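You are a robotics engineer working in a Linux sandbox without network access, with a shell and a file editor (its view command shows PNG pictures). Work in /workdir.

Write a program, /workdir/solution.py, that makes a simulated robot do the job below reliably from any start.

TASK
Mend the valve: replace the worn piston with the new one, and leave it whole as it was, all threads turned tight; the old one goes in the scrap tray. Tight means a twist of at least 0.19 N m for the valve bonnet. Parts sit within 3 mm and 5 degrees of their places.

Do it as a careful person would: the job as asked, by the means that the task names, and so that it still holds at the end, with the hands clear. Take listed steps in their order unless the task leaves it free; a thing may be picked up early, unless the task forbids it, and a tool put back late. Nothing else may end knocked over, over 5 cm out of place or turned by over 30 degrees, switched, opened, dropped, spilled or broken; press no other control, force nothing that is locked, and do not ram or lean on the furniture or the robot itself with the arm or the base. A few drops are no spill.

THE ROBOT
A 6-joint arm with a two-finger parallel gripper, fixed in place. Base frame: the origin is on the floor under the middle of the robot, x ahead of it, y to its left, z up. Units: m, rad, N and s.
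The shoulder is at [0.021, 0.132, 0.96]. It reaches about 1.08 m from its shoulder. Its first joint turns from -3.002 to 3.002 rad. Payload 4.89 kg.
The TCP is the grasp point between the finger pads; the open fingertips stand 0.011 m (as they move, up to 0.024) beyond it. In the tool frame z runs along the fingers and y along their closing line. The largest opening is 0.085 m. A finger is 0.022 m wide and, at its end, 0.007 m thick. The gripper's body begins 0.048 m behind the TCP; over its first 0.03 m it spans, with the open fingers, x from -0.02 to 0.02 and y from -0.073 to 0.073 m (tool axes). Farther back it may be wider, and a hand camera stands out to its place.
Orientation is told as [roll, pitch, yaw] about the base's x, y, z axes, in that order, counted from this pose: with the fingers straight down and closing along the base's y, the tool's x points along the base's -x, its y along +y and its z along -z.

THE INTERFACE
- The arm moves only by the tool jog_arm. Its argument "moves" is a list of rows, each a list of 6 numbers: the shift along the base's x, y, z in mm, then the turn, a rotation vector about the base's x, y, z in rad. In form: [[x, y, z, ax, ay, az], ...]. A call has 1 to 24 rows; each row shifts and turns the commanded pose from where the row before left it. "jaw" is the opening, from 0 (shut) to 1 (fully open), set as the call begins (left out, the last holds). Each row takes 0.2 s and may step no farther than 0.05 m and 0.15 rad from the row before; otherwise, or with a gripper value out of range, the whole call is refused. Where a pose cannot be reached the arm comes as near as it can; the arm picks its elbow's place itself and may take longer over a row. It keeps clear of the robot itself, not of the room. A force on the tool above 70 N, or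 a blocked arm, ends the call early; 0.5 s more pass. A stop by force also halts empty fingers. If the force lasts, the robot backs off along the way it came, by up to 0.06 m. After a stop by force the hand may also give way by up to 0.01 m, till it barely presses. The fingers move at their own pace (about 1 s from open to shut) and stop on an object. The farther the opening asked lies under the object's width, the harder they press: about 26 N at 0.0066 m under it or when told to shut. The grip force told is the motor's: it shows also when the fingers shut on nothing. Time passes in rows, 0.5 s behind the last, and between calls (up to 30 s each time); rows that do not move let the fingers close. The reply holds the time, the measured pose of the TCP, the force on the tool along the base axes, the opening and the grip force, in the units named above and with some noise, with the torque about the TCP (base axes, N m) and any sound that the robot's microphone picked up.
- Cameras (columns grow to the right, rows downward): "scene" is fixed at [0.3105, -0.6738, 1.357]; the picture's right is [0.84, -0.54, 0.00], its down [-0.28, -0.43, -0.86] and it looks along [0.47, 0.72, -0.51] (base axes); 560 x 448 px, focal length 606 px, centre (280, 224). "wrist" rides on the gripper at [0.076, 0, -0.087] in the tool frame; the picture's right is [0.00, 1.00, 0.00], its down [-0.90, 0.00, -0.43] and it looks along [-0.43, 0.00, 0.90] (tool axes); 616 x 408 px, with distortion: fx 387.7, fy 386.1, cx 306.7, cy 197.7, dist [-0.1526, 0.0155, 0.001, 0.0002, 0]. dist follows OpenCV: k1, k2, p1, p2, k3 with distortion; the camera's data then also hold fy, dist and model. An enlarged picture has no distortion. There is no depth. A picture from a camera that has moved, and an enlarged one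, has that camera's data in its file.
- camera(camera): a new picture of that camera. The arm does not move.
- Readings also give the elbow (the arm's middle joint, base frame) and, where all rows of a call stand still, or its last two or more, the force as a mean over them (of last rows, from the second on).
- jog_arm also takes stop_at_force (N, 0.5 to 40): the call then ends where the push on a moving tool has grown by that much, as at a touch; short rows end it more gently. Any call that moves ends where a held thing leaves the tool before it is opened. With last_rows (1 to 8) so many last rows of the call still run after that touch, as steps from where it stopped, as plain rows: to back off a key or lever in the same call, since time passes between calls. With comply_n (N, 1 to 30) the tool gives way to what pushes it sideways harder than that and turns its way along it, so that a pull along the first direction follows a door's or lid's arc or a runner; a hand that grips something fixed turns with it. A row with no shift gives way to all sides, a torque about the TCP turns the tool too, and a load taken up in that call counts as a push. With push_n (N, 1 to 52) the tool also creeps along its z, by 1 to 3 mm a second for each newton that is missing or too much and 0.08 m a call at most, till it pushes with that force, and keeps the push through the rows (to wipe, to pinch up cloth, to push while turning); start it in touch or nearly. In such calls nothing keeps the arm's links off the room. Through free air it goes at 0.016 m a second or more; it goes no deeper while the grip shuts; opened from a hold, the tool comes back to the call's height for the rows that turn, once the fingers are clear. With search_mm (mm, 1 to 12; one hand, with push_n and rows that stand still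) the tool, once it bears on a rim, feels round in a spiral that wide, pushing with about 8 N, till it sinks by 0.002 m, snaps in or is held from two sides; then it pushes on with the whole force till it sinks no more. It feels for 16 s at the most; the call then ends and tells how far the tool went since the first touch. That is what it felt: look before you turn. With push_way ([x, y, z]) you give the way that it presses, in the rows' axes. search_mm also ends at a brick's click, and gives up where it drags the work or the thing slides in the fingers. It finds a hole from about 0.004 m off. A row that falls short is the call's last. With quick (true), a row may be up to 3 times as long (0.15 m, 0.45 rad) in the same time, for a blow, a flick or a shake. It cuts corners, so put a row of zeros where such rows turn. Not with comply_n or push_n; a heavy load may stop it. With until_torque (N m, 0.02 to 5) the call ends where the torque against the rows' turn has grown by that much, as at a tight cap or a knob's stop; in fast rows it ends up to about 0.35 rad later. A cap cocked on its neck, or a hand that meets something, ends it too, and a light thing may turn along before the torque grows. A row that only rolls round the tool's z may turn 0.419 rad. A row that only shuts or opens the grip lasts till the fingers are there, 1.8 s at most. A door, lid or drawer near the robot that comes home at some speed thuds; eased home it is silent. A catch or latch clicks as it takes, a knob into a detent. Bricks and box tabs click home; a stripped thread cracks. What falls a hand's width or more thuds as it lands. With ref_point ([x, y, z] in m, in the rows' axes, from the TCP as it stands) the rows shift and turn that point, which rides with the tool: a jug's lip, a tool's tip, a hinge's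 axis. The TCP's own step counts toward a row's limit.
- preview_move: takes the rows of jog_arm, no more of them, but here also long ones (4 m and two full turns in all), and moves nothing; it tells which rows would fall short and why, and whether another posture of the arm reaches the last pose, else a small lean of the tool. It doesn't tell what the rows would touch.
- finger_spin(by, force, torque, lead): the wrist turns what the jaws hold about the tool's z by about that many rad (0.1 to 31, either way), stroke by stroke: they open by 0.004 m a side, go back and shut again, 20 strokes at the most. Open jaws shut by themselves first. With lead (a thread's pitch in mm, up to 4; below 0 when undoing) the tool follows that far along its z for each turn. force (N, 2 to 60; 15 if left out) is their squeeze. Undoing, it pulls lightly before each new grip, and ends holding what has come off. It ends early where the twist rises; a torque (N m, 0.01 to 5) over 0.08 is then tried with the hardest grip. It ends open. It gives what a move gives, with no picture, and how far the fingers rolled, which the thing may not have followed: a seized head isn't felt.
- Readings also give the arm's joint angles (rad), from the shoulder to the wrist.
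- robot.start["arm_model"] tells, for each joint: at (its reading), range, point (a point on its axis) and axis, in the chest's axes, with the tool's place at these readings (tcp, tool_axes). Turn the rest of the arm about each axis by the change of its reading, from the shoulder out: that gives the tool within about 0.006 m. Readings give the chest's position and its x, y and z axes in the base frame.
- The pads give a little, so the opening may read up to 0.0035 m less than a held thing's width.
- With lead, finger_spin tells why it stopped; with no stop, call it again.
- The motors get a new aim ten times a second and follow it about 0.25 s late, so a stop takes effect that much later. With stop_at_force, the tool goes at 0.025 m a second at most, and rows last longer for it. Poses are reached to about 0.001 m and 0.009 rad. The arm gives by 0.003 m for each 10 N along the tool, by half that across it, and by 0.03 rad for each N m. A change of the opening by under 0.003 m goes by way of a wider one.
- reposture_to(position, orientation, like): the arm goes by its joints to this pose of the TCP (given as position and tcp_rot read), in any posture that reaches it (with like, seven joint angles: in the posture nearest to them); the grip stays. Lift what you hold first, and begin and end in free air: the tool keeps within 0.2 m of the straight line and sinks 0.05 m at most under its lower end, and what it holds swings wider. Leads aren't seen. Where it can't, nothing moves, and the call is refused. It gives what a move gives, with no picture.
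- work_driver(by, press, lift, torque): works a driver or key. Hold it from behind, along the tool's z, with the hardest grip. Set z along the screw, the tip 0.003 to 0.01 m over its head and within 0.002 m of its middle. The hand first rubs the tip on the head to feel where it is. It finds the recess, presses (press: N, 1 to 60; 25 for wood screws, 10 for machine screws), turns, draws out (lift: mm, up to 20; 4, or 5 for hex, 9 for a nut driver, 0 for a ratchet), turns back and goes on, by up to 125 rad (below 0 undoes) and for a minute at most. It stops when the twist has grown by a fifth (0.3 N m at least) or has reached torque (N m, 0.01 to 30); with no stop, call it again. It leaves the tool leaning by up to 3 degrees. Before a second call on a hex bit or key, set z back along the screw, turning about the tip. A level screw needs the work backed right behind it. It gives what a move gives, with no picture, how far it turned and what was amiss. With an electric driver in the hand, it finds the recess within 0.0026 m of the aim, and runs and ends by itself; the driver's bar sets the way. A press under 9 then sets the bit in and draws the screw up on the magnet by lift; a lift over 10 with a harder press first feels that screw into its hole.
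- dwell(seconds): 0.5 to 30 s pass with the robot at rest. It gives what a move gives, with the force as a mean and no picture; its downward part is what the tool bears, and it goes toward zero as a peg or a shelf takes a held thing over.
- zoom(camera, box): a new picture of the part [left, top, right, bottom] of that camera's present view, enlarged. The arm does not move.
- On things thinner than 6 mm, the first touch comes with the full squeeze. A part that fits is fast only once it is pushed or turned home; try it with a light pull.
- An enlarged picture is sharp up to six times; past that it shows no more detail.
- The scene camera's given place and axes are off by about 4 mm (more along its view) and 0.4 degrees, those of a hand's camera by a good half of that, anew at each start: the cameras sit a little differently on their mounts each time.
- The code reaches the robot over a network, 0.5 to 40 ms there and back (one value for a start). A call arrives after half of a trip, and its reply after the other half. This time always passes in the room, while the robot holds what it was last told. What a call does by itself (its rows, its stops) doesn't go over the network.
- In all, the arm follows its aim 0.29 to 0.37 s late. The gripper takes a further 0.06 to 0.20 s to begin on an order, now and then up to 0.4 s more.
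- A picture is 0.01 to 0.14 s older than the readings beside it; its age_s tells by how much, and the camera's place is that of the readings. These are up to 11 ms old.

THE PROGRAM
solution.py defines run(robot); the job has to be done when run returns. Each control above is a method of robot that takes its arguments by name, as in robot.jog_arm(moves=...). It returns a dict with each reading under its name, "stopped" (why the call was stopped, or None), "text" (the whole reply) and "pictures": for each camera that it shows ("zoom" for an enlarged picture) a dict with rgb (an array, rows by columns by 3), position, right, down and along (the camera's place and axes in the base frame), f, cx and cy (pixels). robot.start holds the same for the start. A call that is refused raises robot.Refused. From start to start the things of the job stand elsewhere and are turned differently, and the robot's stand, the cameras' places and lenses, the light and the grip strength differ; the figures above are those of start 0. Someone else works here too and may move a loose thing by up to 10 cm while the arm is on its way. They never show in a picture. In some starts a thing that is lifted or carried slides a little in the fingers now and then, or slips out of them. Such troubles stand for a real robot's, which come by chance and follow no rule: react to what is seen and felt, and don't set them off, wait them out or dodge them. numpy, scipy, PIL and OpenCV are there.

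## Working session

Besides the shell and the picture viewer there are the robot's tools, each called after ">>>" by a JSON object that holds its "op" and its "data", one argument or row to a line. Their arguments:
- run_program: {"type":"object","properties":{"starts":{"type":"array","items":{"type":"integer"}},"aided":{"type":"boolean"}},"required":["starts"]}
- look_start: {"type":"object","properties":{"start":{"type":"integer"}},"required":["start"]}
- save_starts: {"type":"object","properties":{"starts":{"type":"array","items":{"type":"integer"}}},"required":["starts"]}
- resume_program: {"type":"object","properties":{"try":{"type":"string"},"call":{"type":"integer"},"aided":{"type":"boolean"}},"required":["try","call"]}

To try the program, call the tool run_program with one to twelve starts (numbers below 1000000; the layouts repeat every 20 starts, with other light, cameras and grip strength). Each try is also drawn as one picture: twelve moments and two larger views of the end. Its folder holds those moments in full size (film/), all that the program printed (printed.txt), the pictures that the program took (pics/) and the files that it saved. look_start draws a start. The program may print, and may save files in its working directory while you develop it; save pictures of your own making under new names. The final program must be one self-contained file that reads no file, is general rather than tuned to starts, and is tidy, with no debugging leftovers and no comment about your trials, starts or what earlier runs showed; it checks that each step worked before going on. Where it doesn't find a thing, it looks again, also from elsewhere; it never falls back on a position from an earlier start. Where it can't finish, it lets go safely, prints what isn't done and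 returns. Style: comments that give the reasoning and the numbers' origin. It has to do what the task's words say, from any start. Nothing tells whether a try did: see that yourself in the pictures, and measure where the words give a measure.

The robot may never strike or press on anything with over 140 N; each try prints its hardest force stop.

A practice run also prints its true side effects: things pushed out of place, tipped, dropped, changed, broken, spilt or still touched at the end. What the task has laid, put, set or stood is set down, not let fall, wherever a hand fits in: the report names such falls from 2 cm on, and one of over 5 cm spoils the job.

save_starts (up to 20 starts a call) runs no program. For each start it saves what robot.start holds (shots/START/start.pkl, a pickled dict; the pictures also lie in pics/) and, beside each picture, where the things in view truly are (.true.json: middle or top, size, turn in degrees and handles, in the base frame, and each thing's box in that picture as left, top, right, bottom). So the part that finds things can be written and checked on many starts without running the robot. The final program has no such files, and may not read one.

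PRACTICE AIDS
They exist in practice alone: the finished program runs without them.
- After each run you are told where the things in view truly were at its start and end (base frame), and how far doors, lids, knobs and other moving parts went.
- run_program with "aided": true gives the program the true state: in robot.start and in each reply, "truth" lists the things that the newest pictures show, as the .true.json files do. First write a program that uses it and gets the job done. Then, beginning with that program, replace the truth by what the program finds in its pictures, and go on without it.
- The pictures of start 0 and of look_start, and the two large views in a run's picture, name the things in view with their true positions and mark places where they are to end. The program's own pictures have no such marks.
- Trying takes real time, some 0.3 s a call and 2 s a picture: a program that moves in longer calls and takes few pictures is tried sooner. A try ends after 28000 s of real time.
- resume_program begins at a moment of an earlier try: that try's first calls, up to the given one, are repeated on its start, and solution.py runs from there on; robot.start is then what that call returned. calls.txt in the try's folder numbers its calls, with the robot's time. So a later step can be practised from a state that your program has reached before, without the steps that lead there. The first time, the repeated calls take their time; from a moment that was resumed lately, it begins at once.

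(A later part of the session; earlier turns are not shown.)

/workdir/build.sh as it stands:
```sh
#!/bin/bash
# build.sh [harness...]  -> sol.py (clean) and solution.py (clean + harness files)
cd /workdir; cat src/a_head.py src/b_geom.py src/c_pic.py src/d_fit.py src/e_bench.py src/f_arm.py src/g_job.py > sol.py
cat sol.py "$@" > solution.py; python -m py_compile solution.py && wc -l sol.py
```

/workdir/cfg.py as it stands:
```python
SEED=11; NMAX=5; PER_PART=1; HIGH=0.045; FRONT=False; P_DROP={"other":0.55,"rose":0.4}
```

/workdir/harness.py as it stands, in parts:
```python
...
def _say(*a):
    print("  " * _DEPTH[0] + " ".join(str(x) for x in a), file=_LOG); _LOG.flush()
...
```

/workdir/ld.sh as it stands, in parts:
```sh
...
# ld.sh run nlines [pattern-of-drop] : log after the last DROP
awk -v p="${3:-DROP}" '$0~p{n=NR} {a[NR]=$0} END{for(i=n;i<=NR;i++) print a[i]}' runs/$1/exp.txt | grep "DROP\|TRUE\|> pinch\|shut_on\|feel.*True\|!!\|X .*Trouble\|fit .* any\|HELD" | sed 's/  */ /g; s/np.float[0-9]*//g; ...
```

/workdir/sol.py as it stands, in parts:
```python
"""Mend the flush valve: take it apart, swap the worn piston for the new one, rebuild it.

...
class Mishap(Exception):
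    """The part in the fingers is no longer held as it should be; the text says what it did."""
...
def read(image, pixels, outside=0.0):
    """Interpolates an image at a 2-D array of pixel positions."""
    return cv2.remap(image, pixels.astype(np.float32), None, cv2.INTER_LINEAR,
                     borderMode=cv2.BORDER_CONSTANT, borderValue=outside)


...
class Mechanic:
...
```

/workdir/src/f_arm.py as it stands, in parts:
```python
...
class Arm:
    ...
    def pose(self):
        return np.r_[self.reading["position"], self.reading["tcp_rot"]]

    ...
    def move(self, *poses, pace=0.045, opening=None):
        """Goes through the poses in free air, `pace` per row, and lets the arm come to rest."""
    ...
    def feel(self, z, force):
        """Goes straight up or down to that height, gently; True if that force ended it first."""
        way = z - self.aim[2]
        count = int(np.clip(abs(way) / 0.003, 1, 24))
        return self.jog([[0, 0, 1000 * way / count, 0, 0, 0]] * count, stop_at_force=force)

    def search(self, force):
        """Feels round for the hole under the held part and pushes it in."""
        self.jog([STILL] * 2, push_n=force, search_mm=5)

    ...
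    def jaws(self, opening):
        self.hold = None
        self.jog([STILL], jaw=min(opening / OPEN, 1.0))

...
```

```bash
cd /workdir && for r in runs/039_*; do echo $r; grep "DROP\|fit worn.*any\|TRUE worn\|> pinch worn\|!!\|X .*Trouble\|X .*caught\|feel.* \(8\|25\) = True" $r/exp.txt | sed 's/  */ /g; s/np.float[0-9]*//g; s/| t[0-9.]*//; s/worn piston//; s/P(\[[^)]*) G/G/' | grep -v "heard" | awk '/DROP/{n=0} {n++} n<=4' | cut -c1-120; done
```

```text
runs/039_start11
 > pinch  G([0.791 0.05 0.838 0. 0. 0. ] w0.016 end None c0.0)
DROP worn [0.011 0.001 0.157]
 fit  4 any P([0.7805 0.0566 0.8243] tilt 86 head 146) q 0.72
 TRUE  err mm [ 0.5 -0.4 -0.7] tilt 88 yaw -124.0
 > pinch  G([ 0.773 0.061 0.837 0. -0.524 -0.592] w0.042 end [0.99 1.57] c-0.2)
DROP worn [-0.005 -0.006 0.156]
 fit  4 any P([0.7973 0.0511 0.7865] tilt 162 head 11) q 0.31
 fit  4 any P([0.7971 0.0495 0.7864] tilt 163 head 2) q 0.42
 > pinch  G([0.791 0.05 0.838 0. 0. 0. ] w0.016 end None c0.0)
DROP worn [ 0.004 -0.011 0.156]
 fit  4 any P([0.7845 0.0576 0.8302] tilt 35 head 124) q 0.78
 TRUE  err mm [ 0.5 -0.4 -0.8] tilt 35 yaw 22.0
 > pinch  G([ 0.788 0.052 0.839 0. 0.175 -0.98 ] w0.042 end [0.78 1.57] c-0.3)
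runs/039_start14
 > pinch  G([0.74 0.05 0.838 0. 0. 0. ] w0.016 end None c0.0)
DROP worn [0.01 0. 0.155]
 fit  4 any P([0.7293 0.0502 0.8283] tilt 58 head 177) q 0.78
 TRUE  err mm [ 0.3 0.2 -0.7] tilt 61 yaw -94.0
 > pinch  G([ 0.735 0.05 0.839 0. 0. -0.06 ] w0.042 end [1.01 1.57] c-0.3)
DROP worn [-0.008 -0. 0.156]
 fit  4 any P([0.752 0.0544 0.8286] tilt 58 head 22) q 0.60
 TRUE  err mm [ 1. -0.6 -1.4] tilt 57 yaw 65.0
 > pinch  G([0.751 0.054 0.839 0. 0.349 0.387] w0.042 end [-0.67 1.57] c-0.2)
DROP worn [0.009 0.004 0.156]
 fit  4 any P([0.7319 0.0455 0.8299] tilt 32 head -158) q 0.73
 TRUE  err mm [ 0.9 -0.5 -1.1] tilt 33 yaw 128.0
 > pinch  G([0.736 0.047 0.842 0. 0.175 0.391] w0.042 end [0.72 1.57] c-0.3)
runs/039_start17
 > pinch  G([0.791 0.05 0.838 0. 0. 0. ] w0.016 end None c0.0)
DROP worn [ 0.01 -0.006 0.156]
 fit  4 any P([0.7812 0.0523 0.8289] tilt 34 head 165) q 0.67
 TRUE  err mm [ 1.2 0.3 -1.1] tilt 35 yaw -96.0
 > pinch  G([ 0.785 0.051 0.841 0. 0.175 -0.263] w0.042 end [0.77 1.57] c-0.3)
DROP worn [-0.006 0.004 0.158]
 fit  4 any P([0.7947 0.0408 0.8297] tilt 34 head -70) q 0.67
 TRUE  err mm [-0.3 0.8 -0.3] tilt 38 yaw 32.0
 > pinch  G([0.792 0.047 0.838 0. 0.175 1.918] w0.042 end [0.77 1.57] c-0.2)
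DROP worn [ 0.004 -0. 0.157]
 fit  4 any P([0.78 0.0493 0.8288] tilt 40 head -174) q 0.72
 TRUE  err mm [ 1. 0.3 -1.2] tilt 41 yaw 29.0
 > pinch  G([0.785 0.05 0.841 0. 0.175 0.103] w0.042 end [0.87 1.57] c-0.3)
runs/039_start2
 > pinch  G([ 0.79 -0.1 0.838 0. 0. 0. ] w0.016 end None c0.0)
DROP worn [0.005 0.007 0.156]
 fit  4 any P([ 0.7858 -0.1084 0.8292] tilt 33 head -124) q 0.77
 TRUE  err mm [ 0.8 0.6 -1.8] tilt 35 yaw -59.0
 > pinch  G([ 0.788 -0.105 0.841 0. 0.175 0.972] w0.042 end [0.76 1.57] c-0.3)
DROP worn [-0.004 -0.003 0.156]
 fit  4 any P([ 0.7999 -0.1002 0.8298] tilt 30 head 2) q 0.66
 TRUE  err mm [-0.1 -0.2 -0.2] tilt 37 yaw -59.0
 > pinch  G([ 0.794 -0.1 0.838 0. -0.175 0.028] w0.042 end [-0.7 1.57] c-0.3)
DROP worn [ 0.003 -0.001 0.157]
 fit  4 any P([ 0.7854 -0.0892 0.8289] tilt 47 head 115) q 0.78
 TRUE  err mm [ 0.4 -0.2 -1.1] tilt 50 yaw 13.0
 > pinch  G([ 0.787 -0.094 0.841 0. 0.175 -1.142] w0.042 end [0.99 1.57] c-0.3)
runs/039_start303
 !! ['stopped in row 9: the held thing left the tool; the commanded pose is now the measured one']  p[ 0.8047 0.0062 0.8
 !! ['stopped in row 1: the held thing left the tool; the commanded pose is now the measured one']  p[ 0.8166 0.0195 0.7
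 > pinch  G([ 0.74 -0.05 0.838 0. 0. 0. ] w0.016 end None c0.0)
DROP worn [0.011 0.003 0.158]
 fit  4 any P([ 0.7309 -0.0558 0.8282] tilt 59 head -153) q 0.77
 TRUE  err mm [ 0.9 0.2 -0.8] tilt 62 yaw -63.0
 > pinch  G([ 0.733 -0.055 0.841 0. 0. 0.48 ] w0.042 end [1.02 1.57] c-0.3)
DROP worn [-0.004 -0.003 0.156]
 fit  4 any P([ 0.7459 -0.0508 0.8294] tilt 18 head -4) q 0.74
 TRUE  err mm [-0.1 -0.8 -0.6] tilt 17 yaw -11.0
 > pinch  G([ 0.74 -0.05 0.84 0. -0.349 -0.061] w0.042 end [-0.67 1.57] c-0.2)
DROP worn [0.006 0.001 0.155]
 fit  4 any P([ 0.7325 -0.0451 0.8295] tilt 33 head 143) q 0.67
 TRUE  err mm [ 0.5 -1.1 -0.5] tilt 33 yaw -123.0
 > pinch  G([ 0.738 -0.049 0.841 0. 0.349 -0.65 ] w0.042 end [0.92 1.57] c-0.3)
runs/039_start6
 > pinch  G([0.89 0.05 0.838 0. 0. 0. ] w0.016 end None c0.0)
DROP worn [0.007 0.007 0.156]
 fit  4 any P([0.8851 0.0411 0.8291] tilt 37 head -125) q 0.76
 TRUE  err mm [ 0.1 0.1 -0.9] tilt 38 yaw -83.0
 > pinch  G([0.89 0.049 0.837 0. 0.349 0.957] w0.042 end [0.99 1.57] c-0.2)
DROP worn [-0.009 0.002 0.156]
 fit  4 any P([0.9 0.0432 0.8284] tilt 59 head -34) q 0.63
 TRUE  err mm [-0. 0.2 -0.6] tilt 59 yaw -72.0
 > pinch  G([0.892 0.048 0.838 0. 0. 2.549] w0.042 end [1.03 1.57] c-0.2)
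DROP worn [0.008 0.001 0.157]
 fit  4 any P([0.8794 0.0495 0.8279] tilt 44 head 179) q 0.65
 TRUE  err mm [ 0.4 -0.5 -2.1] tilt 45 yaw -124.0
 > pinch  G([ 0.887 0.049 0.835 0. 0. -0.021] w0.042 end [0.77 1.57] c-0.3)
```

```bash
cd /workdir && rm -rf src_bak3 && cp -r src src_bak3 && cat > near_i.py <<'EOF'
# ---- injected drops right over the valve (practice only)
_RNG = [None]; _SEEN = set()
_carry5 = Mechanic.carry
def _carry6(self, goal):
    if _RNG[0] is None: _RNG[0] = np.random.default_rng(int(np.asarray(self.robot.start["pictures"]["scene"]["rgb"]).sum()) + SEED)
    a, b, rng, part = self.arm, self.bench, _RNG[0], self.part
    off = np.linalg.norm(a.aim[:2] - b.valve[:2]) < 0.003 and abs(a.aim[3:5]).max() < 0.05; on = np.linalg.norm(goal[:2] - b.valve[:2]) < 0.003
    key = (part, off)
    if (off or on) and key not in _SEEN:
        _SEEN.add(key)
        if rng.random() < P_NEAR.get(part.name, 0):
            _carry5(self, np.r_[b.valve[:2], goal[2], 0, 0, 0] if on else a.aim.copy())
            h = rng.uniform(-math.pi, math.pi); r = rng.uniform(0.002, RMAX)
            a.move(a.aim + [r * math.cos(h), r * math.sin(h), 0, 0, 0, 0])
            a.jaws(a.opening + 0.012); _say("DROP", part.name, "off" if off else "on", np.round(a.pose[:3] - b.valve[:3], 3))
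            raise Mishap("slipped")
    _carry5(self, goal)
Mechanic.carry = _carry6
EOF
echo 'SEED=1; RMAX=0.016; P_NEAR={"knob":0.6,"rose":0.35,"bonnet":0.8,"spring":0.5,"new piston":0.6}' > cfg.py; ./build.sh harness.py cfg.py near_i.py
```

```text
1568 sol.py
```

>>> {"op": "run_program", "data": {
  "starts": [0,1,4,5,8,9,12,16],
  "aided": true
}}

```text
start 0: the program ran to its end; ended at 1307 s after 548 calls; force stops 0; side effects: none; picture: runs/040_start0/film.png
truly, at the start (base frame, m): new piston middle [0.694, -0.01, 0.771], turned 69.0 degrees; chrome rose middle [0.79, 0.1, 0.821], turned -90.0 degrees; push knob middle [0.79, 0.1, 0.848], turned -90.0 degrees; scrap top [0.782, -0.239, 0.744], turned -145.0 degrees
truly, at the end (base frame, m): chrome rose middle [0.656, 0.2, 0.754], turned -89.0 degrees; valve bonnet middle [0.79, 0.1, 0.831], turned -128.0 degrees; push knob middle [0.7, 0.35, 0.752], turned -90.0 degrees; worn piston middle [0.756, -0.249, 0.775], turned -90.0 degrees; scrap top [0.782, -0.239, 0.744], turned -145.0 degrees
the new piston slipped
the spring slipped
standing the spring up
the bonnet slipped
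Stopped: the bonnet does not come undone.  Not done: fit the bonnet, fit the rose, fit the knob, check the tray.
robot time 1306.8 real 1646 pics 123

start 1: the program ran to its end; ended at 805 s after 301 calls; force stops 0; side effects: fv button on the floor; picture: runs/040_start1/film.png
truly, at the start (base frame, m): new piston middle [0.73, -0.154, 0.771], turned 53.0 degrees; chrome rose middle [0.84, 0.0, 0.821], turned -90.0 degrees; push knob middle [0.84, 0.0, 0.848], turned -90.0 degrees; scrap top [0.906, -0.233, 0.744], turned -79.0 degrees
truly, at the end (base frame, m): new piston middle [0.73, -0.154, 0.771], turned 53.0 degrees; chrome rose middle [0.84, 0.0, 0.821], turned -90.0 degrees; valve bonnet middle [0.84, 0.0, 0.825], turned -90.0 degrees; scrap top [0.906, -0.233, 0.744], turned -79.0 degrees
the knob slipped
Stopped: the knob cannot be gripped.  Not done: take off the knob, take off the rose, take off the bonnet, take off the spring, put the worn piston in the tray, fit the new piston, fit the spring, fit the bonnet, fit the rose, fit the knob, check the tray.
robot time 804.7 real 1067 pics 117

start 4: the program ran to its end; ended at 1383 s after 528 calls; force stops 0; side effects: fv bonnet on the floor; picture: runs/040_start4/film.png
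truly, at the start (base frame, m): new piston middle [0.593, -0.254, 0.771], turned 83.0 degrees; chrome rose middle [0.74, -0.05, 0.821], turned -90.0 degrees; push knob middle [0.74, -0.05, 0.848], turned -90.0 degrees; scrap top [0.792, -0.329, 0.744], turned 91.0 degrees
truly, at the end (base frame, m): new piston middle [0.593, -0.254, 0.771], turned 83.0 degrees; valve spring middle [0.74, -0.05, 0.813], turned -90.0 degrees; chrome rose middle [0.606, 0.052, 0.754], turned -15.0 degrees; push knob middle [0.65, 0.203, 0.752], turned -13.0 degrees; worn piston middle [0.74, -0.05, 0.797], turned -90.0 degrees; scrap top [0.792, -0.329, 0.744], turned 91.0 degrees
the knob slipped
standing the knob up
standing the knob up
the knob slipped
standing the knob up
the rose slipped
standing the rose up
the bonnet slipped
Stopped: the bonnet cannot be gripped.  Not done: take off the bonnet, take off the spring, put the worn piston in the tray, fit the new piston, fit the spring, fit the bonnet, fit the rose, fit the knob, check the tray.
robot time 1382.9 real 1815 pics 149

start 5: the program ran to its end; ended at 2415 s after 1018 calls; force stops 0; side effects: fv spring on the floor; picture: runs/040_start5/film.png
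truly, at the start (base frame, m): new piston middle [0.623, -0.25, 0.771], turned 89.0 degrees; chrome rose middle [0.74, 0.05, 0.821], turned -90.0 degrees; push knob middle [0.74, 0.05, 0.848], turned -90.0 degrees; scrap top [0.747, -0.2, 0.744], turned -72.0 degrees
truly, at the end (base frame, m): new piston middle [0.74, 0.05, 0.797], turned 88.0 degrees; valve spring middle [0.295, -0.582, 0.013], turned 144.0 degrees; chrome rose middle [0.605, 0.156, 0.754], turned -90.0 degrees; valve bonnet middle [0.741, 0.326, 0.765], turned -127.0 degrees; push knob middle [0.649, 0.307, 0.752], turned -78.0 degrees; worn piston middle [0.732, -0.177, 0.775], turned -89.0 degrees; scrap top [0.747, -0.2, 0.744], turned -72.0 degrees
the knob slipped
standing the knob up
standing the knob up
the spring slipped
Stopped: the spring cannot be gripped.  Not done: fit the spring, fit the bonnet, fit the rose, fit the knob, check the tray.
robot time 2415.4 real 2723 pics 379

start 8: the program ran to its end; ended at 2038 s after 882 calls; force stops 0; side effects: none; picture: runs/040_start8/film.png
truly, at the start (base frame, m): new piston middle [0.674, -0.188, 0.771], turned 99.0 degrees; chrome rose middle [0.74, 0.0, 0.821], turned -90.0 degrees; push knob middle [0.74, 0.0, 0.848], turned -90.0 degrees; scrap top [0.772, -0.311, 0.744], turned -93.0 degrees
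truly, at the end (base frame, m): chrome rose middle [0.74, 0.0, 0.821], turned -90.0 degrees; push knob middle [0.74, 0.0, 0.848], turned 168.0 degrees; worn piston middle [0.764, -0.282, 0.775], turned -90.0 degrees; scrap top [0.772, -0.31, 0.744], turned -93.0 degrees
the knob slipped
standing the knob up
standing the knob up
the bonnet slipped
the bonnet slipped
the new piston slipped
standing the new piston up
the bonnet slipped
the knob slipped
standing the knob up
standing the knob up
The valve is mended.
robot time 2038.0 real 2369 pics 158

start 9: the program ran to its end; ended at 2394 s after 1043 calls; force stops 0; side effects: none; picture: runs/040_start9/film.png
truly, at the start (base frame, m): new piston middle [0.659, -0.201, 0.771], turned -56.0 degrees; chrome rose middle [0.84, -0.05, 0.821], turned -90.0 degrees; push knob middle [0.84, -0.05, 0.848], turned -90.0 degrees; scrap top [0.854, -0.364, 0.744], turned -79.0 degrees
truly, at the end (base frame, m): chrome rose middle [0.694, -0.066, 0.754], turned -89.0 degrees; valve bonnet middle [0.84, -0.05, 0.825], turned 39.0 degrees; push knob middle [0.84, -0.05, 0.848], turned -158.0 degrees; worn piston middle [0.841, -0.338, 0.775], turned -90.0 degrees; scrap top [0.854, -0.364, 0.744], turned -79.0 degrees
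the knob slipped
standing the knob up
standing the knob up
the spring slipped
the new piston slipped
standing the new piston up
the spring slipped
standing the spring up
standing the spring up
standing the spring up
standing the spring up
the bonnet slipped
the bonnet slipped
the knob slipped
standing the knob up
standing the knob up
The valve is mended.
robot time 2394.1 real 2598 pics 180

start 12: the program ran to its end; ended at 1896 s after 847 calls; force stops 0; side effects: none; picture: runs/040_start12/film.png
truly, at the start (base frame, m): new piston middle [0.654, -0.058, 0.771], turned 160.0 degrees; chrome rose middle [0.74, 0.1, 0.821], turned -90.0 degrees; push knob middle [0.74, 0.1, 0.848], turned -90.0 degrees; scrap top [0.777, -0.202, 0.744], turned -110.0 degrees; scrap tray middle [0.777, -0.202, 0.757], turned -110.0 degrees
truly, at the end (base frame, m): chrome rose middle [0.741, 0.1, 0.821], turned 18.0 degrees; push knob middle [0.74, 0.1, 0.848], turned -79.0 degrees; worn piston middle [0.76, -0.215, 0.775], turned -90.0 degrees; scrap top [0.777, -0.202, 0.744], turned -110.0 degrees; scrap tray middle [0.777, -0.202, 0.757], turned -110.0 degrees
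the rose slipped
standing the rose up
the spring slipped
the new piston slipped
standing the new piston up
the spring slipped
standing the spring up
the bonnet slipped
standing the bonnet up
standing the bonnet up
the rose slipped
standing the rose up
the knob slipped
standing the knob up
The valve is mended.
robot time 1896.2 real 2264 pics 142

start 16: the program ran to its end; ended at 2773 s after 1222 calls; force stops 0; side effects: fv button on the floor; picture: runs/040_start16/film.png
truly, at the start (base frame, m): new piston middle [0.776, -0.386, 0.771], turned -107.0 degrees; chrome rose middle [0.84, -0.05, 0.821], turned -90.0 degrees; push knob middle [0.84, -0.05, 0.848], turned -90.0 degrees; scrap top [0.906, -0.296, 0.744], turned -69.0 degrees
truly, at the end (base frame, m): chrome rose middle [0.839, -0.05, 0.821], turned -90.0 degrees; valve bonnet middle [0.84, -0.05, 0.825], turned 130.0 degrees; push knob middle [0.811, 0.674, 0.023], turned -11.0 degrees; worn piston middle [0.89, -0.268, 0.775], turned -90.0 degrees; scrap top [0.906, -0.296, 0.744], turned -69.0 degrees
the knob slipped
the new piston slipped
standing the new piston up
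the spring slipped
standing the spring up
standing the spring up
the bonnet slipped
standing the bonnet up
the knob slipped
the knob is caught
the knob is caught
the knob is caught
Stopped: the way leads out of the arm's reach.  Not done: fit the knob, check the tray.
robot time 2772.9 real 2975 pics 347
```

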